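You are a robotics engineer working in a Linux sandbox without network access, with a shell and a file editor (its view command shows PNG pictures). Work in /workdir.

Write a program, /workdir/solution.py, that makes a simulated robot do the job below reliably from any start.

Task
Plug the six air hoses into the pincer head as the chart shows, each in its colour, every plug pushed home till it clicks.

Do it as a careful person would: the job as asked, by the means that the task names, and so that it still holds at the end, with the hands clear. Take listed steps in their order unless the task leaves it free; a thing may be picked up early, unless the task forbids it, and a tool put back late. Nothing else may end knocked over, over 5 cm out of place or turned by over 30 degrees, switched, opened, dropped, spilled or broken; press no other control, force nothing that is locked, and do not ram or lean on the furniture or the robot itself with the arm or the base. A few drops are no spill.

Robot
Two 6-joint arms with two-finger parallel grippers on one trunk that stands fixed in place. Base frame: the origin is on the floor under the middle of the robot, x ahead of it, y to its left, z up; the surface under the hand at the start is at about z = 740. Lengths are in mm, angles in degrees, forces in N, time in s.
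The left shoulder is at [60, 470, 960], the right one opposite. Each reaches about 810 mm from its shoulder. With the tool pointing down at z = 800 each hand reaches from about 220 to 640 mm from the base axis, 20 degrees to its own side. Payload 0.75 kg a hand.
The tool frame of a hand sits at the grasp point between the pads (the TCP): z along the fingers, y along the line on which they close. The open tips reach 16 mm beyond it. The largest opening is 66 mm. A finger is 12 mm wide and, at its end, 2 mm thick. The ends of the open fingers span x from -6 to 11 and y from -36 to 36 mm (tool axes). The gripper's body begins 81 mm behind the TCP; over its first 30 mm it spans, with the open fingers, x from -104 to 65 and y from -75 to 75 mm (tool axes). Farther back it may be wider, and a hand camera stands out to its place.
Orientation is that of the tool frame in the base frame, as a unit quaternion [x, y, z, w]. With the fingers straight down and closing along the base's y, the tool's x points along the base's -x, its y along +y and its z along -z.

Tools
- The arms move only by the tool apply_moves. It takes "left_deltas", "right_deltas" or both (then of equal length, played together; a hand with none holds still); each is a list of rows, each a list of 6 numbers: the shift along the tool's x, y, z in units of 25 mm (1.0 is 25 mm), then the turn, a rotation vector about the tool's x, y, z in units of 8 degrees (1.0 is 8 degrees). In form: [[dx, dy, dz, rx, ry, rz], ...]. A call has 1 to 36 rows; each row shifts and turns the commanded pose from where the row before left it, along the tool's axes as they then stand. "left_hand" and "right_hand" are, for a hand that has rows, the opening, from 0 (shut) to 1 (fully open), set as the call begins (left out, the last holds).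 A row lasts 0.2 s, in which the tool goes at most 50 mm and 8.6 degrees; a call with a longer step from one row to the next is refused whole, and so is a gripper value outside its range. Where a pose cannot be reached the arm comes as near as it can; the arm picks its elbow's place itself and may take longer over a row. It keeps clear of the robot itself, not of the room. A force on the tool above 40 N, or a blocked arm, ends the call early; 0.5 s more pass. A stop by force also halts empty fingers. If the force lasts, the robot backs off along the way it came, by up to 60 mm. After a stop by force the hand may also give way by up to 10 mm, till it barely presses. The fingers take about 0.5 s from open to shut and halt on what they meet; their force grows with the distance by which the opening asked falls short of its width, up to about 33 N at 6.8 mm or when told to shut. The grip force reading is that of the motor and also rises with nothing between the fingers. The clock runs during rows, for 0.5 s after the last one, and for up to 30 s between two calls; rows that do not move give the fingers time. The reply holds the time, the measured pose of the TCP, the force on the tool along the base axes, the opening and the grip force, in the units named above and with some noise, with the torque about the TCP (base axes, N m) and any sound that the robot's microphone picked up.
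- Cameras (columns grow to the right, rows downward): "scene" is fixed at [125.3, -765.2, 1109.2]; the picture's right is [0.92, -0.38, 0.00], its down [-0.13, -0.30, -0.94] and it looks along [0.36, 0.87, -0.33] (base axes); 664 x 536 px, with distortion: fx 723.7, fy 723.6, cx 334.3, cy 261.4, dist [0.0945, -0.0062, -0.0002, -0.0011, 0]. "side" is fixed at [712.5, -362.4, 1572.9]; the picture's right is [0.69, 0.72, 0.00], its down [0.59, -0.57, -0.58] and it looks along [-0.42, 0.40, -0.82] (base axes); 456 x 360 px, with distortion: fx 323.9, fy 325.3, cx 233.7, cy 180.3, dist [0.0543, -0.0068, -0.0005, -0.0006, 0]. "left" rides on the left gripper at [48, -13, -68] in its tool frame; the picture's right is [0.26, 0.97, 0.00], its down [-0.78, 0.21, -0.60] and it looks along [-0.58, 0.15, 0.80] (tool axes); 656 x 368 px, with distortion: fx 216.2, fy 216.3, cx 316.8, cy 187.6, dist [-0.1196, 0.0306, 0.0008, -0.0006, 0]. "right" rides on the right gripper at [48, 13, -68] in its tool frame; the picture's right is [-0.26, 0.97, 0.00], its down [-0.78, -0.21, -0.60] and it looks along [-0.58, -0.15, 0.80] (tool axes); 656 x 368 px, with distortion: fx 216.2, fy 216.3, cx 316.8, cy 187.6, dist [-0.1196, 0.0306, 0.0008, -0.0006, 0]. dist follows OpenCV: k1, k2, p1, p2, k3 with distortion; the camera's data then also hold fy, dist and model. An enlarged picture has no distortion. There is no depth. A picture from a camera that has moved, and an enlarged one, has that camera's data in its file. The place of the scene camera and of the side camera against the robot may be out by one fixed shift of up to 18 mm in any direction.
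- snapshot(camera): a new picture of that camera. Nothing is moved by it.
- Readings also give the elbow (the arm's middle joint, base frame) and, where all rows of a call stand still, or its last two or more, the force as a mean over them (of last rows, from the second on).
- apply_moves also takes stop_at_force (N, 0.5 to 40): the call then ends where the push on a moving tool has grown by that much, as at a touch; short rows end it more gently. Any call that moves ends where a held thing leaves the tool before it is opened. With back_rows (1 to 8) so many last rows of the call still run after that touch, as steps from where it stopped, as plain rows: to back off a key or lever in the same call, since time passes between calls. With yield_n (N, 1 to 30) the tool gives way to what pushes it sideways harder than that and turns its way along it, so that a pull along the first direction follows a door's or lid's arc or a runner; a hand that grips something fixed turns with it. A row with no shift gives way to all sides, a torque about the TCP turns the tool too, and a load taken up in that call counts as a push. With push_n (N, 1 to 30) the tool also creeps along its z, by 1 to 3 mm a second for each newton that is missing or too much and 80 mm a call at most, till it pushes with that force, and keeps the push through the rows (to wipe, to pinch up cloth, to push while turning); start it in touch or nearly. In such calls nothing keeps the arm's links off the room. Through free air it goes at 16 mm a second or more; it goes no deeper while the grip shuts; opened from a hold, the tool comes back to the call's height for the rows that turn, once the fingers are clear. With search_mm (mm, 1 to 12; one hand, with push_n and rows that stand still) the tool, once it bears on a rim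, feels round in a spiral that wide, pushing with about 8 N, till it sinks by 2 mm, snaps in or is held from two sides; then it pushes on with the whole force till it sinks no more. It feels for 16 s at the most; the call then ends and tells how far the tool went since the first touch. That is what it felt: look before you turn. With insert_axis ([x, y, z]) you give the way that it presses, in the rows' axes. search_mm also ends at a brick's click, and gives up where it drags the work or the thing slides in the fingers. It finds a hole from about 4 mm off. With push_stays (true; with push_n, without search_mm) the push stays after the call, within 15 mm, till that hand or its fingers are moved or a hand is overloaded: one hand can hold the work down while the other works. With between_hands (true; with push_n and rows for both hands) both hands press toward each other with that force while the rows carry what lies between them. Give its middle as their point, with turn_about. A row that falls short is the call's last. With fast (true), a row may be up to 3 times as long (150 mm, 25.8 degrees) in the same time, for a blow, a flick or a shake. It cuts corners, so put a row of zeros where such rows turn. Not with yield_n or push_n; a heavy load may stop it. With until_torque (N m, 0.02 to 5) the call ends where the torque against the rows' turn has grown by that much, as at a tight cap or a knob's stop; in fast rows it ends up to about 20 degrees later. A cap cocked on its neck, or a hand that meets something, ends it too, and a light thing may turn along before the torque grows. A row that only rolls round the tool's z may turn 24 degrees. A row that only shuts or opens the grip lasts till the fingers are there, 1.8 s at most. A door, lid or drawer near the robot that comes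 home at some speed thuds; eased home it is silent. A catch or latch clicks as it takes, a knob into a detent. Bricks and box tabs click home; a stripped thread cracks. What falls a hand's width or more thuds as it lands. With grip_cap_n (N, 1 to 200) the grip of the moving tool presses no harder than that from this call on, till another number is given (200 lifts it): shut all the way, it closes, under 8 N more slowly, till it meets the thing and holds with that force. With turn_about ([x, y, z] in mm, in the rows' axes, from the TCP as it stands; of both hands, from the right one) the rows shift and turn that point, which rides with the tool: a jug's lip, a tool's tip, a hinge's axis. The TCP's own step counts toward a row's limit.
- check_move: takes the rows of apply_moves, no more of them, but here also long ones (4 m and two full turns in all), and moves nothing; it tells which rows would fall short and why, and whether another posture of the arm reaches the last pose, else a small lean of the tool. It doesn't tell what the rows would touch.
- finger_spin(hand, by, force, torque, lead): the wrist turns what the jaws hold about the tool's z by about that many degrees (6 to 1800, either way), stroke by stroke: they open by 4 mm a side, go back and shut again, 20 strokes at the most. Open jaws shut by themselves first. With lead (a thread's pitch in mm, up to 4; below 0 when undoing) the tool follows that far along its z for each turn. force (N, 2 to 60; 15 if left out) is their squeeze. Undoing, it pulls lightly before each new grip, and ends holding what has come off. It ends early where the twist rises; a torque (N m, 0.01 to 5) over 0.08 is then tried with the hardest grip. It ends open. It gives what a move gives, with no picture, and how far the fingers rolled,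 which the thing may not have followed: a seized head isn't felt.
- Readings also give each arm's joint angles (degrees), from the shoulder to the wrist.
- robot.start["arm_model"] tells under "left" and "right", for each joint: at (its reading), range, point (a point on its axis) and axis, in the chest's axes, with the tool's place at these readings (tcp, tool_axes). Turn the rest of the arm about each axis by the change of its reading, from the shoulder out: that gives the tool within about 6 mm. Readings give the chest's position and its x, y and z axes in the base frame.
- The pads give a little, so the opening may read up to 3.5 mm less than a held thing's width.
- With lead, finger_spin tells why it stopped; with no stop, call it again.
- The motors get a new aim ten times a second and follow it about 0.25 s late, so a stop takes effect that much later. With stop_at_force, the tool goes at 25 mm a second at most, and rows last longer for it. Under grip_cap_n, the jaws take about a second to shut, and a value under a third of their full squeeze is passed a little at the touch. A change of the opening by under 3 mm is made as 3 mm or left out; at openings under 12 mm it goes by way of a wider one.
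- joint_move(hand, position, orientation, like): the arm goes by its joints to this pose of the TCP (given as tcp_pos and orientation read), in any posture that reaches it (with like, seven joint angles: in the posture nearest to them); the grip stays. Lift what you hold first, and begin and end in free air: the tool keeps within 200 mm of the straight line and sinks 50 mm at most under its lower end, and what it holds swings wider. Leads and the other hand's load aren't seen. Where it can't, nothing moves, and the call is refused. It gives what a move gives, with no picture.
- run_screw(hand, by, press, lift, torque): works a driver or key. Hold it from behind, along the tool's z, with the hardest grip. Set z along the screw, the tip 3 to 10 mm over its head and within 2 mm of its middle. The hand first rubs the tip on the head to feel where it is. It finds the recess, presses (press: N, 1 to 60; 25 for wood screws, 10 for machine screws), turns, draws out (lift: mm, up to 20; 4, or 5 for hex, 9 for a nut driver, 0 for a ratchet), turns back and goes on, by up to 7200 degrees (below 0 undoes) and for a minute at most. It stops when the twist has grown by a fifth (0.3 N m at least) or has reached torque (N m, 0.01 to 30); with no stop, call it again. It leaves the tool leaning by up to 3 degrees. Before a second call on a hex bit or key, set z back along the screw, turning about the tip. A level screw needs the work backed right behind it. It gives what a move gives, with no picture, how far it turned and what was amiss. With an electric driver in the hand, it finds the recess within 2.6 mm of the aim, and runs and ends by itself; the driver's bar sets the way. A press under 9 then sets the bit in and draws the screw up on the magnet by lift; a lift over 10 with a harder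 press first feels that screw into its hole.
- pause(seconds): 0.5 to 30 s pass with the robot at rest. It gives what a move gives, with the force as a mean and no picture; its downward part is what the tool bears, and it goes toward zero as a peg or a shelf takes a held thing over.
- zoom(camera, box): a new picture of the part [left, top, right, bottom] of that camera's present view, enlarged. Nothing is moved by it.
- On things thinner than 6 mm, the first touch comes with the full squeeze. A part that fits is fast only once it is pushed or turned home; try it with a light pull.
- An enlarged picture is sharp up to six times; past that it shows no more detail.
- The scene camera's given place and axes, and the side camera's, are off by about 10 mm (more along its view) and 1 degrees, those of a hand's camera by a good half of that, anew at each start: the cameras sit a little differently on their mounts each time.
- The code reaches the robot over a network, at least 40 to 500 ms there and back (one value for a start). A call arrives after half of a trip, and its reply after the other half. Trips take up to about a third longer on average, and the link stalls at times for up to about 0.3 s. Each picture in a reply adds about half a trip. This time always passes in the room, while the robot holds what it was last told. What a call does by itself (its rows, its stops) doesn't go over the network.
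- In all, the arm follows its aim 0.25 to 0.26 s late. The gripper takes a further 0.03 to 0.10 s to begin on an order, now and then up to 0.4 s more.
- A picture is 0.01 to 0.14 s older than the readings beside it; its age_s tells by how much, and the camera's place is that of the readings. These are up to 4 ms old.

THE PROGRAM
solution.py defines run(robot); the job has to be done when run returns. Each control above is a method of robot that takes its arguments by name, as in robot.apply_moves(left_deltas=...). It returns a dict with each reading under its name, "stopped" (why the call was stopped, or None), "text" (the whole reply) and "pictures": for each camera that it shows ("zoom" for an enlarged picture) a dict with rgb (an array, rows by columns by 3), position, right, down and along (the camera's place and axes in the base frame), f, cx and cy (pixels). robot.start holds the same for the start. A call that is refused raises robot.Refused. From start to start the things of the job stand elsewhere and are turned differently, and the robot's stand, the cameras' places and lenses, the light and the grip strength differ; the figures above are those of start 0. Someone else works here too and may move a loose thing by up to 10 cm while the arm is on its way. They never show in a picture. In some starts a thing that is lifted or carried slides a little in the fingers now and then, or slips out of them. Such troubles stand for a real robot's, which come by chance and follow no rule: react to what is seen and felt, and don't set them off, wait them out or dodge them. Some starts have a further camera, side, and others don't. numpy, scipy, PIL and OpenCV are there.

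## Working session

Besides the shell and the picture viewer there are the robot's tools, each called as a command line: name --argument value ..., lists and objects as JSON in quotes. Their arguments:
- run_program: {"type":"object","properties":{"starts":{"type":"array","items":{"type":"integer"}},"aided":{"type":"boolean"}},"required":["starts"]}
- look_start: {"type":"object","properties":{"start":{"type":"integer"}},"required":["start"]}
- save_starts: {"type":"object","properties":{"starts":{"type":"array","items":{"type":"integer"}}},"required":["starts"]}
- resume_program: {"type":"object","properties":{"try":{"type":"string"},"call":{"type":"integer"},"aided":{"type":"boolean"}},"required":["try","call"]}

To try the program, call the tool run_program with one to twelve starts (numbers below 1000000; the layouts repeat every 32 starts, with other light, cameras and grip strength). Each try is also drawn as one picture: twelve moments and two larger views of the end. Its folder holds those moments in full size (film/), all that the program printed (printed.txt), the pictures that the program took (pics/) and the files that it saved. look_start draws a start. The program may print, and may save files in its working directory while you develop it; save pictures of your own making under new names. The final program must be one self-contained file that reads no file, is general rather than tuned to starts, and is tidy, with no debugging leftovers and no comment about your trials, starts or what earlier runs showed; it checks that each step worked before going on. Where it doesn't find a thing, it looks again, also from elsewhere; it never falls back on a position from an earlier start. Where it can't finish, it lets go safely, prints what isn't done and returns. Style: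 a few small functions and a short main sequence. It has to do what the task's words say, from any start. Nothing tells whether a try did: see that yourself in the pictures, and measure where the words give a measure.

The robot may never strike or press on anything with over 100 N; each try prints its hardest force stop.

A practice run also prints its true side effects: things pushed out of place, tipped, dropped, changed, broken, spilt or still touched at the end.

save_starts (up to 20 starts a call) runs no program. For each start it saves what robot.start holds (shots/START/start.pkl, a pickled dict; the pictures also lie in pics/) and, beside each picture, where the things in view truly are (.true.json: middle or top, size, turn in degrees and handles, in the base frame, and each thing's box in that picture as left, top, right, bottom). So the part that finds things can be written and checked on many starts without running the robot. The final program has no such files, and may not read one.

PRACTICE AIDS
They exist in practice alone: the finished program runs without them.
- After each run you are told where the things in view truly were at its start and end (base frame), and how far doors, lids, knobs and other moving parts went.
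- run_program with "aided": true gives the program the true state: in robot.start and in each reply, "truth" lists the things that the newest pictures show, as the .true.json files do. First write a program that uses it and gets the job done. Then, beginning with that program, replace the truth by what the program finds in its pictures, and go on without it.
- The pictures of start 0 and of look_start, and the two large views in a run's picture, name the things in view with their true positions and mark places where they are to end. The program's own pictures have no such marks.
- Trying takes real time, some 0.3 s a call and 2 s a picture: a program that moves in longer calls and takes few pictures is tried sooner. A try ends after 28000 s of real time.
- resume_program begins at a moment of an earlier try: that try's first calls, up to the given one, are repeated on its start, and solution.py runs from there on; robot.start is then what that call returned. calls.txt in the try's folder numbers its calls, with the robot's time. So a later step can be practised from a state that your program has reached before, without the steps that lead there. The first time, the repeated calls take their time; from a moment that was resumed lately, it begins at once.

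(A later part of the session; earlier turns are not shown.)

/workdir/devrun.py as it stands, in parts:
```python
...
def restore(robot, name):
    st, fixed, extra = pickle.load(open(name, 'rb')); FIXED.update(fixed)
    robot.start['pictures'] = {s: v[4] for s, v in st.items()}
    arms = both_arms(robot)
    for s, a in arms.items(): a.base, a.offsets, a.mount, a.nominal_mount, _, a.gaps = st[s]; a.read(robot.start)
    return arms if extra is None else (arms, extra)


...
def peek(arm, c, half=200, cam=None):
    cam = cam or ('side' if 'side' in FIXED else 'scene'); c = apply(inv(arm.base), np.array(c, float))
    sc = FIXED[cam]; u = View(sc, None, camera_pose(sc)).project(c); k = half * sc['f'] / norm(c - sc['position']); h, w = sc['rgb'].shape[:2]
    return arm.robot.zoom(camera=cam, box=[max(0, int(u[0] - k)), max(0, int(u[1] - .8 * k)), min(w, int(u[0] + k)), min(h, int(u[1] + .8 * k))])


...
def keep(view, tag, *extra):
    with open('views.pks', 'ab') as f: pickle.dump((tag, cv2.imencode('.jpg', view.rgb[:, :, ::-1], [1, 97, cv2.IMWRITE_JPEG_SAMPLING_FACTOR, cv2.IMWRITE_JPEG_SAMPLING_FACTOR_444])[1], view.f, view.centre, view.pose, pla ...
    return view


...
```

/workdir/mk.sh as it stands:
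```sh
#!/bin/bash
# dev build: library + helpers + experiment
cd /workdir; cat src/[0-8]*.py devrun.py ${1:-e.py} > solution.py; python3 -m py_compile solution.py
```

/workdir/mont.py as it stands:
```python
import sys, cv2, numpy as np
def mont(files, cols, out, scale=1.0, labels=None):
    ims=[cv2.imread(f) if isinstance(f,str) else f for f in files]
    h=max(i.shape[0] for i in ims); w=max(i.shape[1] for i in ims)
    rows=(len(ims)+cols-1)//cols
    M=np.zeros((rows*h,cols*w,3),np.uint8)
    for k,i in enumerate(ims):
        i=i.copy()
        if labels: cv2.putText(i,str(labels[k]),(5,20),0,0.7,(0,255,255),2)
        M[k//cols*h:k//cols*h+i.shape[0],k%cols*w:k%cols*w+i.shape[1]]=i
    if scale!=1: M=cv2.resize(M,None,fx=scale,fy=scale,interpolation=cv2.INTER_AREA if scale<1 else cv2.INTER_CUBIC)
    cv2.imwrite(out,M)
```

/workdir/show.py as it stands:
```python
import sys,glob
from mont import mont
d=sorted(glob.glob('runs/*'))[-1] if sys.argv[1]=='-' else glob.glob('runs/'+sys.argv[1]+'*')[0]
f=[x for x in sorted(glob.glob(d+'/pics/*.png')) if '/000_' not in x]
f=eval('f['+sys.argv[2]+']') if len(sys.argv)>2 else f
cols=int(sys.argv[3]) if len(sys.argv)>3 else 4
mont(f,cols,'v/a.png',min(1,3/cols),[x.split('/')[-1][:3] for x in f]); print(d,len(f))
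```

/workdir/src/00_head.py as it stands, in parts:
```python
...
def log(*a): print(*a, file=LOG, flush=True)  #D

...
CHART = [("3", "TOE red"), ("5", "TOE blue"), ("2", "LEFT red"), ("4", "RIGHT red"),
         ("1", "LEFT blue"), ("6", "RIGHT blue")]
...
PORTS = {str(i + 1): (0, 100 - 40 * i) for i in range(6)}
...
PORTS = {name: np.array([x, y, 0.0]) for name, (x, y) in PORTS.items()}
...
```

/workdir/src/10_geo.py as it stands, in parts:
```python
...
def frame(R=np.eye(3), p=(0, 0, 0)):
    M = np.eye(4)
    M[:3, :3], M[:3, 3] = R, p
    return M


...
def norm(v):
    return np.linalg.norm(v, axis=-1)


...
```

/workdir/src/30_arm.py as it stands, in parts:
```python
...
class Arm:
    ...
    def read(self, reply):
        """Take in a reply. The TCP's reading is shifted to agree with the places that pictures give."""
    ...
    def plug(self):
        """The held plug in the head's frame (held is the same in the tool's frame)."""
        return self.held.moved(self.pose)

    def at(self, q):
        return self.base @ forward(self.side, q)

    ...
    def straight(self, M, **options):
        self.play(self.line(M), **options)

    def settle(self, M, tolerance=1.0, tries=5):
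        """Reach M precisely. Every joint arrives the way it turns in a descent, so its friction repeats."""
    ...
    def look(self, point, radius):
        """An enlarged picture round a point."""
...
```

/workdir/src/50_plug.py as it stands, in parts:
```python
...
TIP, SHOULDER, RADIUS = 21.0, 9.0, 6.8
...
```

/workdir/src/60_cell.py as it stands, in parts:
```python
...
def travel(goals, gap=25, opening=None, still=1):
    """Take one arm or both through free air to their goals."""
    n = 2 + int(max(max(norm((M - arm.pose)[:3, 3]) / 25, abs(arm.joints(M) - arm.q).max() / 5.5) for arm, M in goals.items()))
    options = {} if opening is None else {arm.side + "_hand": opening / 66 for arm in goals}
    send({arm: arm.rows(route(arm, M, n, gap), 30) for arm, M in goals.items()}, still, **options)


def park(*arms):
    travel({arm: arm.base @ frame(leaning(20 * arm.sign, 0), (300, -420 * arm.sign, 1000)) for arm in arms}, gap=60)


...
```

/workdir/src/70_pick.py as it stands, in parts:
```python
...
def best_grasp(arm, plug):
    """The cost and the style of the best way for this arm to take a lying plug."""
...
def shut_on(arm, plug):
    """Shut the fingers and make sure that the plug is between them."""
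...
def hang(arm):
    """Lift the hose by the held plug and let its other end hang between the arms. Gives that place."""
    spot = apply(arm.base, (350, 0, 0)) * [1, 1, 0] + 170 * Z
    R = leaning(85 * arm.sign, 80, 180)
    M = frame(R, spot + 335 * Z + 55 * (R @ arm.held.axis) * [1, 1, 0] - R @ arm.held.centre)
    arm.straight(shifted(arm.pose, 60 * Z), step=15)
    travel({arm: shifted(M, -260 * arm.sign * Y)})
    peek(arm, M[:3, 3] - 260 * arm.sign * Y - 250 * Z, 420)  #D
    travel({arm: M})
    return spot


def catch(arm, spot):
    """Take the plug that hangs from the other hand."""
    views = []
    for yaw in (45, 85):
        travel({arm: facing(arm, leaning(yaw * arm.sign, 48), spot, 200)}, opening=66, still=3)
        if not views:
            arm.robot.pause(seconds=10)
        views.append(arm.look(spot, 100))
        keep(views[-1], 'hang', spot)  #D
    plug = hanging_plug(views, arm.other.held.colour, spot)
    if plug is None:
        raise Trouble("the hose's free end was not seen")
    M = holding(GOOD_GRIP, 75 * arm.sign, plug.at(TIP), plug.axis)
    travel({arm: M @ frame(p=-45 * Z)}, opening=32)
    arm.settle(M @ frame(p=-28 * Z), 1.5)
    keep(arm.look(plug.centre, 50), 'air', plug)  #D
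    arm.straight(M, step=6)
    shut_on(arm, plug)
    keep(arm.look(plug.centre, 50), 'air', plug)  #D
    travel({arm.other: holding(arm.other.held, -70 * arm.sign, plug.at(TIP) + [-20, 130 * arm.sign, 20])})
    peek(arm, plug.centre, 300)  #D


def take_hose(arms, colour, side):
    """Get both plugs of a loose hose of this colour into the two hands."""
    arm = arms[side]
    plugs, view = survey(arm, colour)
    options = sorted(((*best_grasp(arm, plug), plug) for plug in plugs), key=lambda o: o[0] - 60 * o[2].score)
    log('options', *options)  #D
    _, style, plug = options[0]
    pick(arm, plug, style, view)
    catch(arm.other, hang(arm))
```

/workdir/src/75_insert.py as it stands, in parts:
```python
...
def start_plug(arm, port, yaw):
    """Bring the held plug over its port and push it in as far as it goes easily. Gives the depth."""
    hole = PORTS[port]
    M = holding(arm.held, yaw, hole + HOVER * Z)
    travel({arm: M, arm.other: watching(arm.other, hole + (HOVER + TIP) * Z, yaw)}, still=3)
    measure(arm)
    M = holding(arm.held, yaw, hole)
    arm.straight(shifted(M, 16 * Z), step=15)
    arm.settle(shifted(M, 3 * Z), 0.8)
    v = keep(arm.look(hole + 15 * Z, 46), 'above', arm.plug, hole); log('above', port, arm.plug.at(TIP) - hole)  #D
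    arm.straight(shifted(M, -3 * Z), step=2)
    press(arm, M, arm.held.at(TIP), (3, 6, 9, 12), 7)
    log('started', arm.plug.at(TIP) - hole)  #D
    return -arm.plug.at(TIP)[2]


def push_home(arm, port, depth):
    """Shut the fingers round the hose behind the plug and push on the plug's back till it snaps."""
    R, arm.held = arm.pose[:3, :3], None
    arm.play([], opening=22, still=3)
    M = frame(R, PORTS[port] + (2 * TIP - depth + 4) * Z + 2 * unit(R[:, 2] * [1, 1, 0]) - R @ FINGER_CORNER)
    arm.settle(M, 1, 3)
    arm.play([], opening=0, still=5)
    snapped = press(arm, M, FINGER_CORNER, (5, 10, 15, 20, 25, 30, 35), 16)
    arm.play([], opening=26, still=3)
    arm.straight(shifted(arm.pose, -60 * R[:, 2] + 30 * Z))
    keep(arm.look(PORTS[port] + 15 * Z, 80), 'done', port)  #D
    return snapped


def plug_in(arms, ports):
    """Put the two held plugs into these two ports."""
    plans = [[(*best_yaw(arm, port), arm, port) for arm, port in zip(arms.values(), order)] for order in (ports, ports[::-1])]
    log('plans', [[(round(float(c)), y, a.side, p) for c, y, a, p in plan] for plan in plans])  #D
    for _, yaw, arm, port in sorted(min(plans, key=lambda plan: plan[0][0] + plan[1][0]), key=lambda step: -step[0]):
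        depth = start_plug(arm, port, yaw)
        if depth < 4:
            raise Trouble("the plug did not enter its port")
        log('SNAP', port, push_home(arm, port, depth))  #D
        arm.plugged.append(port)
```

```bash
cd /workdir; cut -c1-190 runs/028_start6/log.txt
```

```text
   l 201.6 p [ 50.3 362.7 151.1] e [0.3 2.7 1.1] F [-3.4  1.1  0.8] q [  5   5 120  49  62  68] w 65.9 
options (0, (42, 0, 180), red[131.3 215.4 -36.2]h-125p-0s0.43) (0, (42, 0, 180), red[ 81.7 257.3 -36.2]h-98p0s0.40) (16, (42, 16, 180), red[171.5 197.9 -36.2]h-125p-0s0.53) (inf, None, red[ 
   l 208.3 p [141.8 230.2  -2.2] e [ 0.2  0.2 -2.3] F [-8.1  3.   2.3] q [20 54 67 42 76 59] w 24.4 
near red[131.3 215.4 -36.2]h-125p-0s0.43 red[134.1 214.5 -36. ]h-113p0s0.52 red[134.1 214.4 -35.3]h-113p3s0.49
   l 212.2 p [141.7 232.8 -13.4] e [0.6 1.9 0.3] F [-7.1  2.3  2.2] q [20 51 77 47 65 60] w 24.4 
   l 214.6 p [140.3 230.1 -13.4] e [-0.8 -0.8  0.3] F [-6.   3.2  3.5] q [20 51 77 47 65 60] w 24.4 
   l 216.6 p [141.4 229.1 -28.2] e [ 0.3 -1.9  1.5] F [-4.5  3.2  4. ] q [20 52 77 48 64 58] w 24.6 
   l 218.9 p [141.3 228.8 -28.3] e [-0.2 -0.3 -0.1] F [-7.1  3.3  4.7] q [20 53 77 48 64 58] w 12.4 
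shut [ 6.7  0.9 16.4] [ 7.4 -0.1  6.7]
   l 220.9 p [141.1 228.7  19.8] e [ -0.1  -0.1 -11.9] F [ 8.5 -3.4 -3.8] q [20 47 78 46 67 63] w 12.4 
   l 226.8 p [  7.7 288.  502.3] e [-3.7  0.4  1.1] F [-0.6 -0.6 -3.5] q [  8 -15  94  77  80 103] w 12.4 
   l 231.3 p [ 11.3  29.4 504.9] e [-0.2  1.8  3.6] F [-4.9  6.1 -5.4] q [ 48  11  63  57  45 124] w 12.4 
   r 236.3 p [-67.2 -22.5 241.8] e [ 4.9 -5.9 -5.2] F [-0.8 -5.3 -0.8] q [ 71  -4 115 -39  32  53] w 65.9 
   r 254.7 p [-10.2 -44.4 254.8] e [-1.8  7.1  7.8] F [0.  1.  2.3] q [ 42   0 108  49  44 -72] w 65.9 
hanging [  7.9  53.5 170. ] [red[ 15.6  61.1 176.1]h-60p-87s0.57, red[-56.2   6.7 216. ]h-167p-87s0.11, red[-13.8  -8.5 173.8]h-169p-47s0.16, red[  1.1 -19.5 179.3]h-42p-66s0.15, red[ -9.4 -
   r 261.3 p [  4.8  21.8 216.1] e [ 0.2 -5.3 -7.9] F [-3.5 -5.7 -0.9] q [ 52  11 100  30  31 -45] w 31.9 
   r 263.7 p [ 12.   41.5 219.9] e [3.8 2.8 7.7] F [0.1 1.8 1.8] q [ 53  13  97  31  28 -45] w 31.9 
   r 266.0 p [  8.   38.7 211.1] e [-0.2 -0.1 -1. ] F [1.4 0.3 2.6] q [ 53  13  98  31  29 -45] w 31.9 
   r 269.0 p [ 11.9  54.4 185.9] e [-2.2 -3.6 -6.8] F [-3.6 -6.3  0. ] q [ 54  18  95  31  27 -45] w 31.9 
   r 271.4 p [ 13.1  55.6 187.6] e [1.2 1.2 1.7] F [-1.8 -2.7  0.7] q [ 54  18  95  32  27 -45] w 12.4 
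shut [ 3.9 -0.6 12.4] [ 7.4 -0.1  6.8]
   l 280.5 p [ -9.4 191.3 214.4] e [-2.  -5.7  2.3] F [ 2.3 -2.6  1.4] q [ 41  -7 123  50  28 -67] w 12.4 
   l 281.9 p [ -8.8 192.  214.1] e [-1.4 -5.1  2. ] F [ 3.  -3.3  0.6] q [ 41  -7 123  51  28 -68] w 12.4 
plans [[(5, np.int64(-100), 'left', '3'), (4, np.int64(90), 'right', 'TOE red')], [(5, np.int64(-90), 'left', 'TOE red'), (5, np.int64(90), 'right', '3')]]
   l 286.2 p [  4.6  33.5 149.5] e [ 4.3  5.8 -2.4] F [-4.7  5.6  0.2] q [ 48  28  88  54  45 -84] w 12.4 
   r 286.2 p [-38.7 -55.2 244.4] e [ 1.8  1.2 -2.7] F [4.2 3.9 0.4] q [ 55  -9 120  12  23 -15] w 12.4 
held [ 7.1  0.2 16.1] tip [22.6 -0.1 30.3] ang 42.5 -0.9 [0.53, 0.53, 0.53]
   l 291.8 p [ 3.4 23.2 59.5] e [ 2.6 -3.8  6.4] F [ 1.1 -0.1  3.2] q [  49   38   90   67   38 -103] w 12.4 
   l 294.2 p [ 0.5 25.5 40.5] e [-0.2 -1.5  0.5] F [ 1.3 -1.3  2.4] q [  49   40   91   70   37 -106] w 12.4 
   l 296.6 p [ 0.3 28.2 38.5] e [-0.5  1.2 -1.5] F [-0.2  0.7  2.5] q [  49   40   91   69   38 -106] w 12.4 
   l 299.0 p [ 1.4 26.9 39.9] e [ 0.7 -0.1 -0.1] F [ 1.4 -1.1  2.3] q [  49   40   91   70   37 -106] w 12.4 
above 3 [ 0.6 -0.3  2.9]
   l 301.4 p [ 0.8 26.8 35.1] e [ 0.1 -0.2  1.1] F [1.4 0.6 4.1] q [  49   40   91   71   37 -107] w 12.4 
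   l 303.1 p [ 0.6 27.1 33.3] e [ 1.1 -2.3  4.7] F [ 0.2 -0.3  6.2] q [  49   40   91   71   37 -107] w 12.4 
     press 3 sunk 3.7
   l 304.9 p [ 0.6 27.2 32.1] e [ 2.2 -4.5 10.7] F [ 1.2 -1.9  7.9] q [  49   40   91   71   36 -107] w 12.4 
     press 6 sunk 5.0
   l 306.6 p [ 0.4 27.1 30.6] e [ 3.2 -6.9 15.8] F [ 2.1 -1.8 11.6] q [  49   40   91   71   36 -108] w 12.4 
     press 9 sunk 6.5
   l 308.4 p [ 0.6 26.9 30. ] e [ 4.6 -9.6 22. ] F [ 1.6 -0.7 16.6] q [  49   41   91   71   36 -108] w 12.4 
     press 12 sunk 7.1
   l 310.1 p [ 0.6 26.9 29.9] e [-0.2 -0.1 -0.1] F [-0.6  1.2  3.4] q [  49   41   91   71   36 -108] w 12.4 
     press 0 sunk 7.2
started [ 0.  -0.1 -7.2]
   l 312.1 p [ 0.6 26.5 30.2] e [ 0.  -0.4  0.3] F [ 1.1 -1.4  0.3] q [  49   41   91   72   36 -108] w 22.3 
   l 314.6 p [ 0.5 25.  55.1] e [ 0.2  1.1 -1.4] F [-0.4  0.3  1.7] q [  49   38   90   66   38 -101] w 22.3 
   l 317.0 p [ 0.7 23.  57.4] e [ 0.3 -0.9  1. ] F [ 0.8 -0.8  3.3] q [  50   38   91   67   37 -102] w 22.3 
   l 319.4 p [-0.4 24.2 56.1] e [-0.7  0.4 -0.3] F [ 0.6 -0.1  1.5] q [  49   38   91   67   37 -102] w 22.3 
   l 321.6 p [-0.7 24.1 55.6] e [-0.3 -0.1 -0.5] F [ 1.7 -1.3  2.4] q [  50   38   91   68   37 -103] w 2.3 
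   l 323.3 p [-1.3 25.1 54.4] e [ 0.4 -2.4  9.1] F [-3.1  2.7  7.6] q [  49   38   91   67   37 -102] w 2.3 
     press 5 sunk 2.0
   l 325.0 p [-1.5 25.1 53.1] e [ 2.2 -6.3 18.1] F [ 0.   1.  12.3] q [  50   38   91   66   37 -102] w 2.3 
     press 10 sunk 3.3
   l 326.8 p [-1.5 25.1 51.9] e [  4.3 -10.2  27.2] F [-3.4  3.2 17.2] q [  50   38   91   66   37 -102] w 2.3 
     press 15 sunk 4.5
   l 328.6 p [-0.6 25.5 48.8] e [  7.5 -13.9  34.2] F [ 0.6 -1.6 19.3] q [  50   38   90   66   37 -102] w 2.3  heard: snap
     press 20 sunk 7.7
   l 330.4 p [-0.7 23.5 50.1] e [-1.1 -0.3  1.3] F [0.1 1.  4.5] q [  50   38   91   68   37 -103] w 2.3 
     press 0 sunk 6.4
   l 333.0 p [-0.6 22.9 51.2] e [ 0.1 -0.7  1.1] F [ 0.2 -0.7  0.4] q [  50   38   90   68   37 -103] w 26.5 
   l 335.1 p [  3.1  63.9 108.8] e [ -2.9  -2.6 -13. ] F [ 5.3 -6.  -2.6] q [ 46  28  96  60  43 -97] w 26.5 
SNAP 3 True
   r 340.9 p [ 63.6  -4.9 149.7] e [-2.9  1.5  2.4] F [-5.7 -3.6  0.7] q [ 39  24  95  57  44 -88] w 12.4 
   l 340.9 p [ 39.8  72.2 240.9] e [ 0.9  7.2 -5.6] F [ 1.8 -0.7 -2.5] q [ 53  12  94  10  28 -14] w 26.5 
held [-1.3 -0.3 15.8] tip [13.8 -0.5 30.3] ang 43.9 -0.6 [0.43, 0.43, 0.43]
   r 346.8 p [70.  -7.1 52.2] e [3.2 5.1 5.1] F [0.3 0.3 2.2] q [  38   35   97   70   38 -107] w 12.4 
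   r 349.2 p [ 71.6 -15.8  33.9] e [ 4.8 -3.6 -0.1] F [1.2 0.  2.2] q [  37   37   98   71   37 -109] w 12.4 
   r 351.6 p [ 67.8 -12.6  34.9] e [ 1.  -0.3  0.9] F [1.1 0.6 2.3] q [  38   37   99   72   37 -110] w 12.4 
   r 353.9 p [ 67.1 -12.3  34.3] e [ 0.3 -0.   0.3] F [1.8 0.8 3. ] q [  38   37   99   72   37 -110] w 12.4 
above TOE red [0.4 0.1 3.3]
   r 356.5 p [ 66.9 -12.3  28.8] e [ 0.1 -0.1  0.8] F [-0.8 -2.2  3.6] q [  38   37   99   73   37 -111] w 12.4 
   r 358.3 p [ 66.9 -12.6  27.3] e [1.5 1.7 4.4] F [-0.3 -0.4  6. ] q [  38   38   99   73   37 -111] w 12.4 
     press 3 sunk 3.7
   r 360.0 p [ 67.1 -13.3  25. ] e [3.1 3.1 8.5] F [-1.3  0.4  8.8] q [  38   38   98   73   37 -111] w 12.4 
     press 6 sunk 6.0
   r 361.8 p [ 67.  -12.9  23.7] e [ 4.5  5.6 14.4] F [ 0.8 -0.4 12.8] q [  38   38   98   73   37 -112] w 12.4 
     press 9 sunk 7.4
   r 363.5 p [ 66.9 -12.8  23.5] e [ 0.1 -0.6 -0.1] F [-0.8 -2.2  4.2] q [  38   38   98   73   37 -112] w 12.4 
     press 0 sunk 7.5
started [ 0.1 -0.7 -7.5]
   r 365.5 p [ 66.  -13.   21.7] e [-0.9 -0.2 -1.8] F [-1.1 -1.8  3. ] q [  38   38   98   73   37 -112] w 22.3 
   r 368.0 p [67.3 -3.1 56.6] e [0.2 0.3 0.3] F [0.6 0.8 2.3] q [  39   35   97   67   38 -103] w 22.3 
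   r 370.2 p [66.4 -3.2 55.8] e [-0.9 -0.  -0.8] F [-1.2 -1.5  2.1] q [  39   35   97   67   38 -103] w 1.9 
   r 371.9 p [66.7 -2.8 55.1] e [1.9 3.9 8.7] F [2.6 1.2 7.1] q [  39   35   97   68   38 -104] w 1.9 
     press 5 sunk 1.2
   r 373.7 p [66.7 -3.  53.6] e [ 4.4  6.9 16.2] F [ 2.1  2.3 12.6] q [  39   35   97   68   38 -105] w 1.9 
     press 10 sunk 2.7
   r 375.5 p [67.1 -3.5 51.8] e [ 7.3  9.9 24. ] F [ 1.2  1.3 17.1] q [  39   35   97   68   37 -105] w 1.9 
     press 15 sunk 4.6
   r 377.2 p [66.7 -3.5 51.1] e [ 9.6 13.3 33.3] F [ 1.5  0.9 22.2] q [  39   35   97   68   37 -105] w 1.9 
     press 20 sunk 5.2
   r 379.0 p [66.4 -3.7 47.9] e [12.1 16.7 38.7] F [ 1.1  3.8 23. ] q [  39   35   97   67   37 -105] w 1.9  heard: snap
     press 25 sunk 8.4
   r 380.8 p [65.8 -1.7 49.8] e [-1.3  1.8  1.9] F [-1.6 -2.4  4.9] q [  39   35   97   69   37 -105] w 1.9 
     press 0 sunk 6.5
   r 383.4 p [66.5 -1.2 50.5] e [0.7 0.5 0.7] F [-0.1  0.2  0.5] q [  39   35   97   69   37 -105] w 25.8 
   r 385.6 p [ 63.7 -42.8 109.8] e [ -3.2   1.5 -12.5] F [ 5.2  4.1 -1.8] q [ 35  25 101  61  44 -98] w 25.8 
SNAP TOE red True
   l 391.9 p [-42.4 469.4 218.2] e [-0.1 -4.2  2. ] F [ 3.  -0.4  1.6] q [ 12 -21 122   1  78  -9] w 26.5 
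   r 391.9 p [ -42.5 -374.7  225.1] e [-2.1 -0.3  6. ] F [3.5 1.  1. ] q [ 11 -21 122   1  79  -8] w 25.8 
   r 400.0 p [  45.9 -359.4  150.3] e [-4.1  0.6  0.3] F [-3.4  1.   0.4] q [-12   6 119  43  72  57] w 65.9 
options (0, (42, 0, 180), blue[ 188.4 -202.9  -36.2]h105p6s0.62) (0, (42, 0, 180), blue[ 145.4 -213.7  -36.2]h102p0s0.55) (0, (42, 0, 180), blue[  88.3 -260.9  -36.2]h92p0s0.52) (0, (42, 0, 
route right 12 lift 105.0 0.0 105.0
   r 407.5 p [ 197.8 -227.6   -3.2] e [ 4.5 -6.9 -1.3] F [-8.  -1.   2.4] q [ 6 54 73 50 72 57] w 24.4 
near blue[ 188.4 -202.9  -36.2]h105p6s0.62 blue[ 188.1 -204.1  -35.7]h103p1s0.58 blue[ 188.1 -203.9  -35.5]h103p4s0.57
   r 411.2 p [ 191.3 -222.6  -14.2] e [-0.9 -1.  -0.6] F [-7.2 -2.2  2.8] q [ 8 51 77 47 66 60] w 24.4 
   r 413.6 p [ 191.7 -221.5  -13.7] e [-0.5  0.1 -0.1] F [-6.6 -1.3  3.1] q [ 8 52 77 47 66 59] w 24.4 
   r 415.5 p [ 192.4 -221.3  -28.6] e [0.2 0.3 0.9] F [-8.  -0.8  2.8] q [ 8 54 76 47 65 58] w 24.4 
   r 417.9 p [ 192.9 -220.9  -28.8] e [ 0.5  0.4 -0.2] F [-7.2 -1.4  3.2] q [ 8 54 76 47 65 58] w 12.4 
shut [ 8.2 -0.8 16.8] [7.4 0.  6.7]
   r 420.3 p [ 192.7 -220.4   21.2] e [ -0.2   0.5 -10. ] F [ 7.8  1.1 -4. ] q [ 8 48 76 46 69 62] w 12.4 
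route right 22 lift 89.0 89.0 0.0
   r 426.6 p [  14.7 -184.6  498.1] e [-2.6 -0.7 -1.8] F [-0.2 -0.9 -4.2] q [ 10 -14  94  76  77 103] w 12.4 
   r 431.0 p [  9.5  78.9 505.1] e [-7.8  2.7  5.3] F [-5.2 -6.5 -5.8] q [ 49  13  62  57  45 124] w 12.4 
   l 436.3 p [-47.9 120.  239.7] e [ 3.1  6.7 -6.8] F [-1.2  5.3 -0.9] q [ 67  -3 113 -36  30  47] w 65.9 
   l 454.4 p [  2.1 133.8 253.8] e [-2.3 -6.8  7.3] F [ 0.2 -1.2  2.8] q [ 41   3 105  49  44 -72] w 65.9 
hanging [ 14.2  50.9 170. ] [blue[  3.6  49.6 178.3]h107p-86s0.52, blue[ 55.1 105.6 146.7]h20p-80s0.18, blue[32.1 53.8 98.4]h18p-42s0.17, blue[  7.7  61.9 117.2]h-48p-81s0.14, blue[ 20.8  59
   l 460.6 p [ -4.5  87.3 221. ] e [ 0.7  4.9 -6.4] F [-3.9  5.  -0.9] q [ 52   9 100  29  34 -42] w 31.9 
   l 463.0 p [  0.9  68.7 221.8] e [ 3.1 -2.4  6.6] F [ 0.8 -0.4  2.5] q [ 53  11  97  29  33 -41] w 31.9 
   l 465.4 p [ -1.7  70.9 214.4] e [ 0.4 -0.1 -0.8] F [ 1.3 -1.   2.5] q [ 53  11  98  30  33 -43] w 31.9 
   l 468.5 p [  1.1  56.3 188.3] e [-1.8  3.9 -6.7] F [-4.3  5.5  0.1] q [ 54  16  96  30  31 -43] w 31.9 
   l 470.8 p [  1.7  55.4 189.2] e [ 0.6 -0.9  0.9] F [-3.5  5.6  0.1] q [ 54  16  96  30  31 -43] w 12.4 
shut [ 3.   0.4 12.1] [7.3 0.  6.8]
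   r 479.9 p [-22.1 -80.7 215.4] e [-2.   4.5 -0.3] F [ 3.9  3.7 -0.5] q [ 44  -7 124  48  26 -63] w 12.4 
   r 481.0 p [-22.1 -81.  215.2] e [-2.1  4.2 -0.5] F [ 2.8  4.  -0.3] q [ 44  -7 124  48  26 -63] w 12.4 
plans [[(35, np.int64(-20), 'left', '5'), (24, np.int64(110), 'right', 'TOE blue')], [(33, np.int64(-90), 'left', 'TOE blue'), (14, np.int64(90), 'right', '5')]]
   l 485.4 p [127.2   4.1 144.8] e [-4.5 -2.8 -1.6] F [-8.3  7.  -0.1] q [ 42  47  54  44  53 -67] w 12.4 
   r 485.4 p [ 88.3 -79.5 248.3] e [-3.2 -3.1  1.1] F [-5.1 -3.3 -2.2] q [ 37   4 104  35  32 -48] w 12.4 
held [ 2.4  0.1 11.5] tip [17.8  0.2 25.8] ang 43.0 0.2 [0.43, 0.45, 0.45]
   l 490.9 p [133.6   2.5  50.8] e [ 1.7 -4.2  4.2] F [ 2.4 -2.3  0.9] q [ 42  55  57  51  45 -78] w 12.4 
   l 493.3 p [137.   11.4  33.9] e [5.1 4.7 0.3] F [-4.5  3.4  1.3] q [ 41  56  58  52  43 -80] w 12.4 
   l 495.6 p [132.3   6.3  35.4] e [ 0.4 -0.4  1.7] F [ 1.3 -1.4  2.4] q [ 42  56  59  53  43 -81] w 12.4 
   l 498.0 p [132.    5.6  34.6] e [ 0.1 -1.1  1. ] F [ 2.8 -1.3  1.5] q [ 42  56  58  53  44 -81] w 12.4 
   l 500.4 p [132.4   6.7  33.7] e [ 0.5 -0.   0. ] F [-1.   1.6  1.3] q [ 42  56  58  52  44 -81] w 12.4 
above TOE blue [0.6 0.  3. ]
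   l 503.1 p [132.2   7.3  29.1] e [0.3 0.6 1.5] F [1.7 1.3 3.5] q [ 42  56  58  53  43 -81] w 12.4 
   l 504.8 p [132.2   7.   27.1] e [ 2.3 -2.   6.3] F [-3.6  5.9  7.6] q [ 42  57  58  53  43 -81] w 12.4 
     press 3 sunk 3.5
   l 506.6 p [132.3   7.2  24.8] e [ 4.4 -4.1 13.2] F [0.1 1.4 9. ] q [ 42  57  58  53  43 -81] w 12.4 
     press 6 sunk 5.8
   l 508.4 p [132.5   7.2  23.7] e [ 6.8 -6.6 21.6] F [-2.9  3.4 14.1] q [ 42  57  58  53  43 -82] w 12.4 
     press 9 sunk 6.9
   l 510.2 p [132.3   7.2  22.9] e [ 8.8 -9.1 29. ] F [ 0.   1.4 15.2] q [ 42  57  58  53  43 -82] w 12.4 
     press 12 sunk 7.7
   l 512.0 p [132.3   7.1  22.8] e [ 0.3  0.4 -0.1] F [-1.1  2.3  4.1] q [ 42  57  58  53  43 -81] w 12.4 
     press 0 sunk 7.8
started [ 0.2  0.5 -7.8]
   l 514.6 p [132.6   7.   22.8] e [ 0.3 -0.1  0. ] F [ 2.2 -1.9 -0.5] q [ 42  57  58  53  43 -81] w 22.3 
   l 517.1 p [131.    2.8  54.7] e [-1.2 -1.  -1.1] F [ 1.9 -1.8  1.9] q [ 42  54  57  50  45 -77] w 22.3 
   l 519.5 p [131.7   3.1  56. ] e [-0.4 -0.6  0.1] F [-1.  -0.7  2.9] q [ 42  55  57  50  46 -76] w 22.3 
   l 521.7 p [132.    3.   55.3] e [ 0.3 -0.1 -0.7] F [-0.3  0.8  2.3] q [ 42  55  56  49  46 -76] w 2.3 
   l 523.5 p [130.3   3.   53.9] e [ 1.2 -4.4 12.1] F [-1.4  0.8  7.6] q [ 42  55  57  50  46 -77] w 2.3 
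     press 5 sunk 1.9
   l 525.3 p [130.5   3.7  52.8] e [ 4.7 -7.6 24.5] F [ 2.9 -2.3 12.1] q [ 42  55  57  50  45 -77] w 2.3 
     press 10 sunk 3.1
   l 527.1 p [130.    4.1  52.1] e [  7.8 -11.4  37. ] F [-1.6  0.7 18.6] q [ 42  55  57  50  46 -77] w 2.3 
     press 15 sunk 3.8
   l 528.8 p [129.8   4.4  51.9] e [ 11.2 -15.3  49.4] F [-3.7  2.8 23. ] q [ 42  55  57  50  46 -77] w 2.3 
     press 20 sunk 4.0
   l 530.6 p [129.7   5.6  48.8] e [ 14.9 -18.5  58.3] F [-3.4  1.1 24.5] q [ 42  55  57  49  46 -77] w 2.3  heard: snap
     press 25 sunk 7.1
   l 532.4 p [130.6   3.5  50.6] e [-1.6 -0.2  1.8] F [0.6 1.  4.3] q [ 42  55  57  50  46 -77] w 2.3 
     press 0 sunk 5.3
   l 535.0 p [130.2   3.3  50.9] e [-0.4 -0.2  0.3] F [0.6 0.  0.4] q [ 42  55  57  50  46 -77] w 26.2 
   l 537.2 p [127.9  45.4 104.5] e [ -2.7  -1.7 -17.4] F [ 8.1 -6.8 -1.9] q [ 39  44  66  49  50 -78] w 26.2 
SNAP TOE blue True
   r 543.4 p [  4.6 -65.7 158.4] e [5.4 1.3 5. ] F [1.4 0.5 2.5] q [  37    9  117   65   40 -100] w 12.4 
   l 543.4 p [-24.9   8.1 248.2] e [3.2 3.2 1.7] F [ 3.9 -7.4  0.6] q [ 65  15  88 -10  30  12] w 26.2 
held [ 8.4  0.2 17.5] tip [24.2  0.2 31.3] ang 41.2 0.1 [0.42, 0.42, 0.42]
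   r 549.4 p [ -1.4 -66.   55.4] e [-1.5  1.7  0.5] F [1.3 0.6 3.5] q [  37   23  121   88   37 -129] w 12.4 
   r 551.9 p [  2.3 -68.9  41.3] e [ 2.2 -1.3 -0.6] F [1.8 0.3 2.8] q [  36   26  121   91   37 -134] w 12.4 
   r 554.2 p [ -0.3 -68.1  42.2] e [-0.5 -0.4  0.4] F [2.2 0.3 2. ] q [  37   25  122   91   37 -134] w 12.4 
above 5 [-0.3 -0.4  3.4]
   r 556.9 p [ -0.3 -67.9  36.5] e [-0.5 -0.3  0.7] F [ 0.4 -0.2  4.2] q [  36   26  122   92   38 -135] w 12.4 
   r 558.7 p [ -0.6 -67.9  35.2] e [0.2 1.9 3.7] F [-0.7 -0.1  5.2] q [  37   27  121   92   37 -135] w 12.4 
     press 3 sunk 3.6
   r 560.5 p [ -0.3 -67.7  32.8] e [1.5 4.2 6.6] F [-1.4  1.2  7.4] q [  37   27  121   92   37 -135] w 12.4 
     press 6 sunk 6.1
   r 562.2 p [ -0.4 -67.5  31.9] e [ 2.5  6.6 12. ] F [-0.9  0.2 12.7] q [  37   27  121   92   37 -136] w 12.4 
     press 9 sunk 7.0
   r 564.0 p [ -0.3 -67.5  30.3] e [ 3.6  8.9 15.3] F [-1.8 -2.3 18.3] q [  37   27  121   93   37 -136] w 12.4 
     press 12 sunk 8.5
   r 565.8 p [ -0.2 -67.5  30.3] e [-0.4  0.1  0. ] F [-1.5 -2.4  4.3] q [  37   27  121   92   37 -136] w 12.4 
     press 0 sunk 8.5
started [-0.4 -0.1 -8.5]
   r 567.5 p [ -0.9 -67.9  28.6] e [-0.7 -0.4 -1.7] F [-1.2 -1.3  2.4] q [  37   28  121   92   37 -136] w 22.3 
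   r 570.1 p [  1.9 -63.7  56.8] e [2.  0.5 1.8] F [ 1.6 -0.5  2.4] q [  37   24  121   88   37 -129] w 22.3 
   r 572.5 p [  0.1 -64.9  54.6] e [ 0.2 -0.7 -0.4] F [1.6 0.8 2.1] q [  37   24  121   87   37 -129] w 22.3 
   r 574.6 p [ -0.8 -65.5  53.8] e [-0.9 -0.6 -0.8] F [0.9 0.4 1.5] q [  37   24  121   87   37 -129] w 2.1 
   r 576.5 p [  0.  -64.7  52.6] e [1.6 2.9 6.5] F [ 0.3 -1.8  8.4] q [  37   24  121   88   37 -129] w 2.1 
     press 5 sunk 2.5
   r 578.3 p [ -0.  -64.5  51.3] e [ 3.2  6.6 13.1] F [ 0.6 -1.6 13.7] q [  37   24  121   88   36 -130] w 2.1 
     press 10 sunk 3.7
   r 580.0 p [  0.7 -64.6  49.7] e [ 5.6 10.  19.2] F [ 0.3 -0.2 19.2] q [  37   24  121   88   36 -130] w 2.1 
     press 15 sunk 5.3
   r 581.8 p [  0.6 -64.9  47.1] e [ 7.3 13.3 24.5] F [-2.9  0.  21.8] q [  37   24  121   88   36 -130] w 2.1  heard: snap
     press 20 sunk 7.9
   r 583.6 p [ -0.3 -63.6  48.4] e [-0.3  0.7  1.3] F [-2.5 -3.4  6.1] q [  37   25  121   89   37 -131] w 2.1 
     press 0 sunk 6.7
   r 586.2 p [ -0.3 -63.7  48.5] e [ 0.  -0.1  0.1] F [-0.1 -0.5 -0.3] q [  37   25  121   88   37 -131] w 26.2 
   r 588.4 p [  -3.3 -105.6  110.9] e [-3.2  3.  -7.3] F [ 4.2  2.7 -2.5] q [  31   12  124   73   42 -117] w 26.2 
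SNAP 5 True
   l 594.8 p [-42.2 470.6 215.9] e [ 0.1 -3.  -0.3] F [ 0.6 -0.3  1.9] q [ 11 -21 123   2  77 -10] w 26.2 
   r 594.8 p [ -44.3 -375.6  215.3] e [-3.9 -1.2 -3.8] F [-0.1  0.7 -2.9] q [ 11 -21 123   1  78  -9] w 26.2 
```

View /workdir/runs/028_start6/film.png

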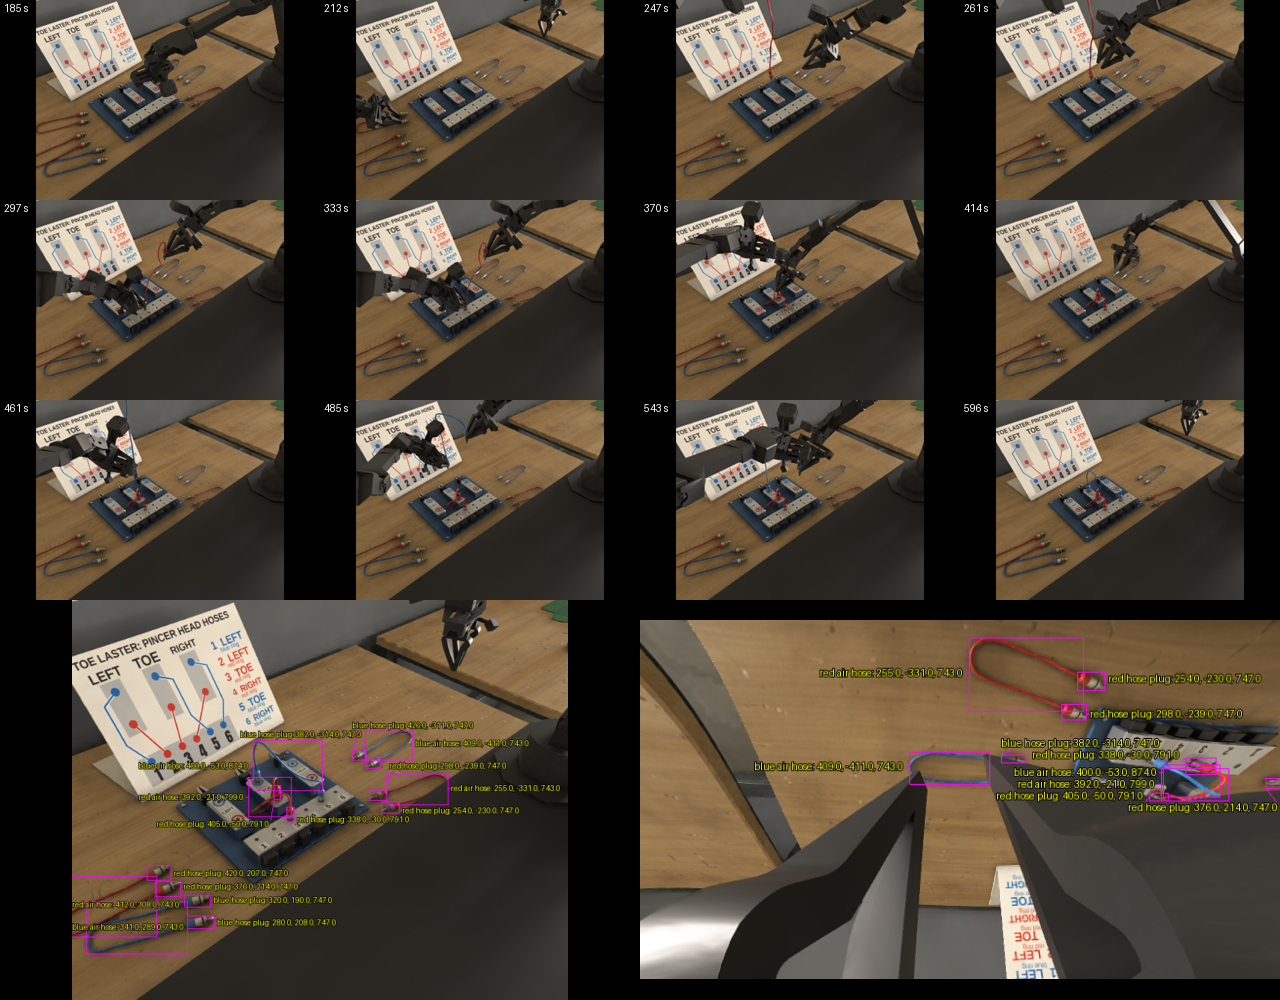

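```bash
cd /workdir; python3 show.py 028 ":20" 4
```

```text
runs/028_start6 20
```

View /workdir/v/a.png

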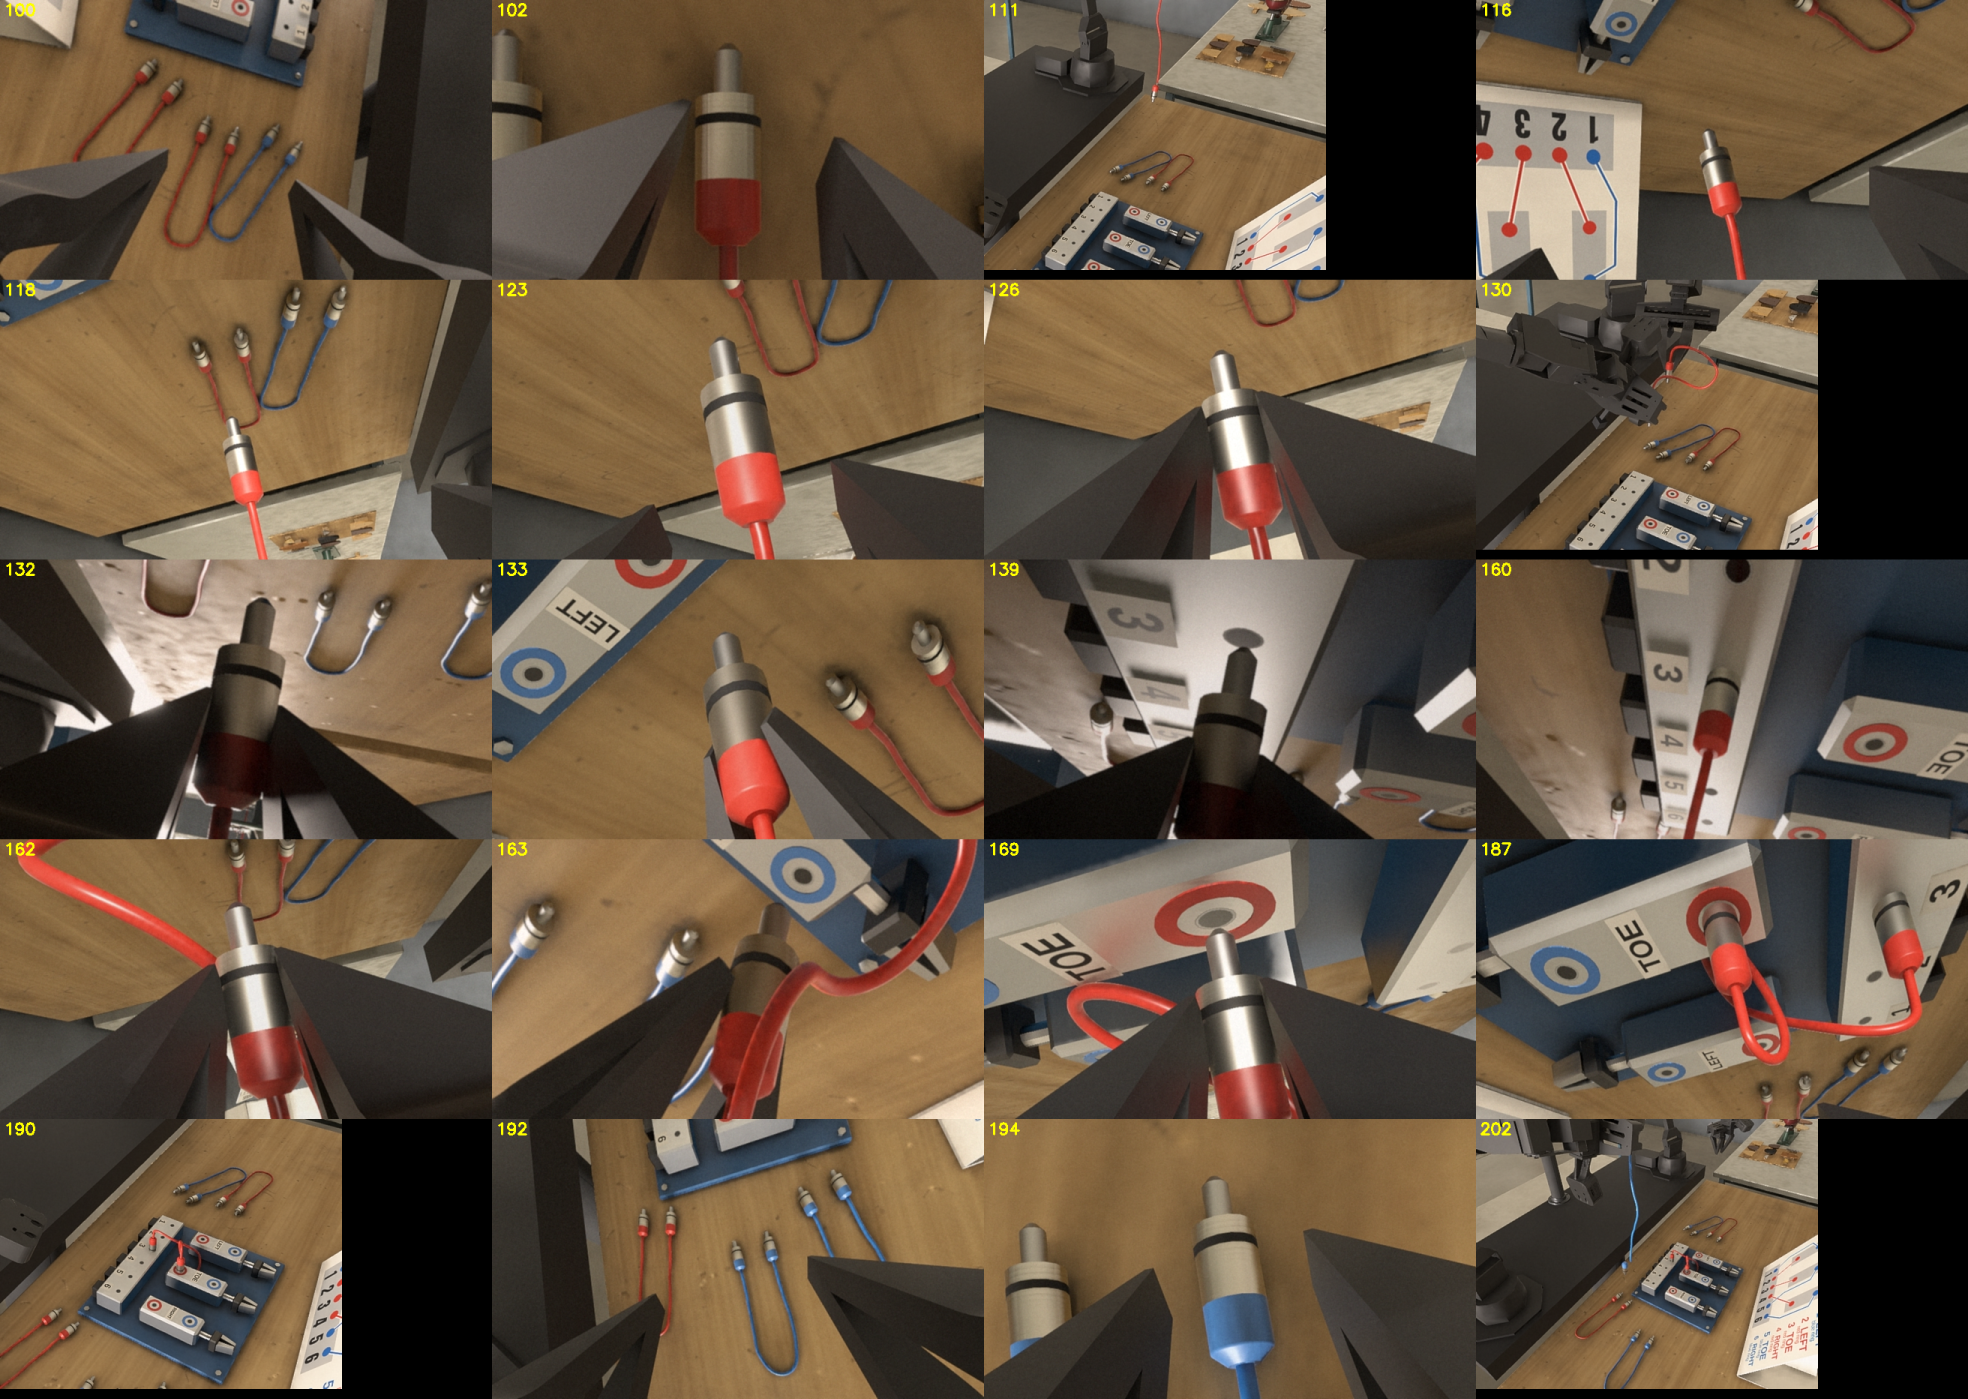

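```bash
cd /workdir; python3 - <<'E'
s=open('src/70_pick.py').read()
s=s.replace('''    travel({arm: M @ frame(p=-45 * Z)}, opening=32)
    arm.settle(M @ frame(p=-28 * Z), 1.5)
    keep(arm.look(plug.centre, 50), 'air', plug)  #D
    arm.straight(M, step=6)
    shut_on(arm, plug)
    keep(arm.look(plug.centre, 50), 'air', plug)  #D
''','''    travel({arm: M @ frame(p=-55 * Z)}, opening=36)
    for distance in (32, 14, 0):
        arm.straight(M @ frame(p=-distance * Z), step=6)
    shut_on(arm, plug)
''')
s=s.replace("plug.at(TIP) + [-20, 130 * arm.sign, 20]","plug.at(TIP) + [-70, 110 * arm.sign, 20]")
s=s.replace('''    options = sorted(((*best_grasp(arm, plug), plug) for plug in plugs), key=lambda o: o[0] - 60 * o[2].score)
''','''    plugs = [a for a in plugs if any(norm(a.centre - b.centre - 44 * np.cross(a.axis, Z) * arm.sign) < 10 for b in plugs)]
    options = sorted(((*best_grasp(arm, plug), plug) for plug in plugs), key=lambda o: o[0] - 60 * o[2].score)
''')
s=s.replace("    peek(arm, M[:3, 3] - 260 * arm.sign * Y - 250 * Z, 420)  #D\n","")
open('src/70_pick.py','w').write(s)
s=open('src/75_insert.py').read()
s=s.replace("def plug_in(arms, ports):","def plug_in(arms, ports, side):")
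s=s.replace("for order in (ports, ports[::-1])]","for order in (ports, ports[::-1])][side == 'right':][:1]")
s=s.replace("    v = keep(arm.look(hole + 15 * Z, 46), 'above', arm.plug, hole); log(","    log(")
s=s.replace("    keep(arm.look(PORTS[port] + 15 * Z, 80), 'done', port)  #D\n","")
open('src/75_insert.py','w').write(s)
E
cat > e.py <<'E'


def run(robot):
    arms = restore(robot, '/workdir/runs/021_start6/st.pkl')
    for ports, side in zip(CHART, ('left', 'right', 'right', 'left', 'right', 'left')):
        log('HOSE', ports)
        take_hose(arms, ports[1].split()[1], side)
        plug_in(arms, ports, side)
        park(*arms.values())
        peek(arms['left'], [50, 0, 30], 170, 'scene')
        peek(arms['left'], [50, 0, 30], 170, 'side')
E
./mk.sh
```

```text
(no output)
```

resume_program --try "021_start6" --call 73 --aided true

```text
start 6: the program crashed; ended at 622 s after 157 calls; force stops 0; side effects: wh plug3b is still touched; picture: runs/029_start6/film.png
truly, at the start (base frame, mm): blue air hose middle [341.0, 289.0, 743.0]; blue hose plug middle [280.0, 208.0, 747.0], turned -25.0 degrees; blue hose plug middle [320.0, 190.0, 747.0], turned -24.0 degrees; red air hose middle [413.0, 308.0, 743.0]; red hose plug middle [376.0, 214.0, 747.0], turned -8.0 degrees; red hose plug middle [420.0, 207.0, 747.0], turned 172.0 degrees; red air hose middle [531.0, 245.0, 743.0]; red hose plug middle [472.0, 164.0, 747.0], turned -23.0 degrees; red hose plug middle [512.0, 146.0, 747.0], turned 156.0 degrees; red air hose middle [255.0, -331.0, 743.0]; red hose plug middle [254.0, -230.0, 747.0], turned 166.0 degrees; red hose plug middle [298.0, -239.0, 747.0], turned 167.0 degrees; blue air hose middle [409.0, -411.0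, 743.0]; blue hose plug middle [382.0, -314.0, 747.0], turned 172.0 degrees; blue hose plug middle [426.0, -311.0, 747.0], turned 3.0 degrees; blue air hose middle [527.0, -355.0, 743.0]
truly, at the end (base frame, mm): blue air hose middle [341.0, 289.0, 743.0]; blue hose plug middle [280.0, 208.0, 747.0], turned -25.0 degrees; blue hose plug middle [320.0, 190.0, 747.0], turned -24.0 degrees; red air hose middle [369.0, -11.0, 879.0]; red hose plug middle [405.0, -50.0, 791.0], turned 108.0 degrees; red hose plug middle [338.0, -30.0, 791.0], turned 82.0 degrees; red air hose middle [531.0, 245.0, 743.0]; red hose plug middle [472.0, 164.0, 747.0], turned -23.0 degrees; red hose plug middle [512.0, 146.0, 747.0], turned 156.0 degrees; red air hose middle [365.0, -1.0, 1123.0]; red hose plug middle [353.0, -4.0, 944.0], turned 81.0 degrees; red hose plug middle [362.0, 46.0, 1286.0], turned 88.0 degrees; blue air hose middle [409.0, -411.0, 743.0]; blue hose plug middle [382.0, -314.0, 747.0], turned 172.0 degrees; blue hose plug middle [426.0, -311.0, 747.0], turned 3.0 degrees; blue air hose middle [400.0, -52.0, 874.0]
Traceback (most recent call last):
  File "solution.py", line 856, in run
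    take_hose(arms, ports[1].split()[1], side)
    ~~~~~~~~~^^^^^^^^^^^^^^^^^^^^^^^^^^^^^^^^^
  File "solution.py", line 699, in take_hose
    catch(arm.other, hang(arm))
    ~~~~~^^^^^^^^^^^^^^^^^^^^^^
  File "solution.py", line 680, in catch
    raise Trouble("the hose's free end was not seen")
<run_path>.Trouble: the hose's free end was not seen
```

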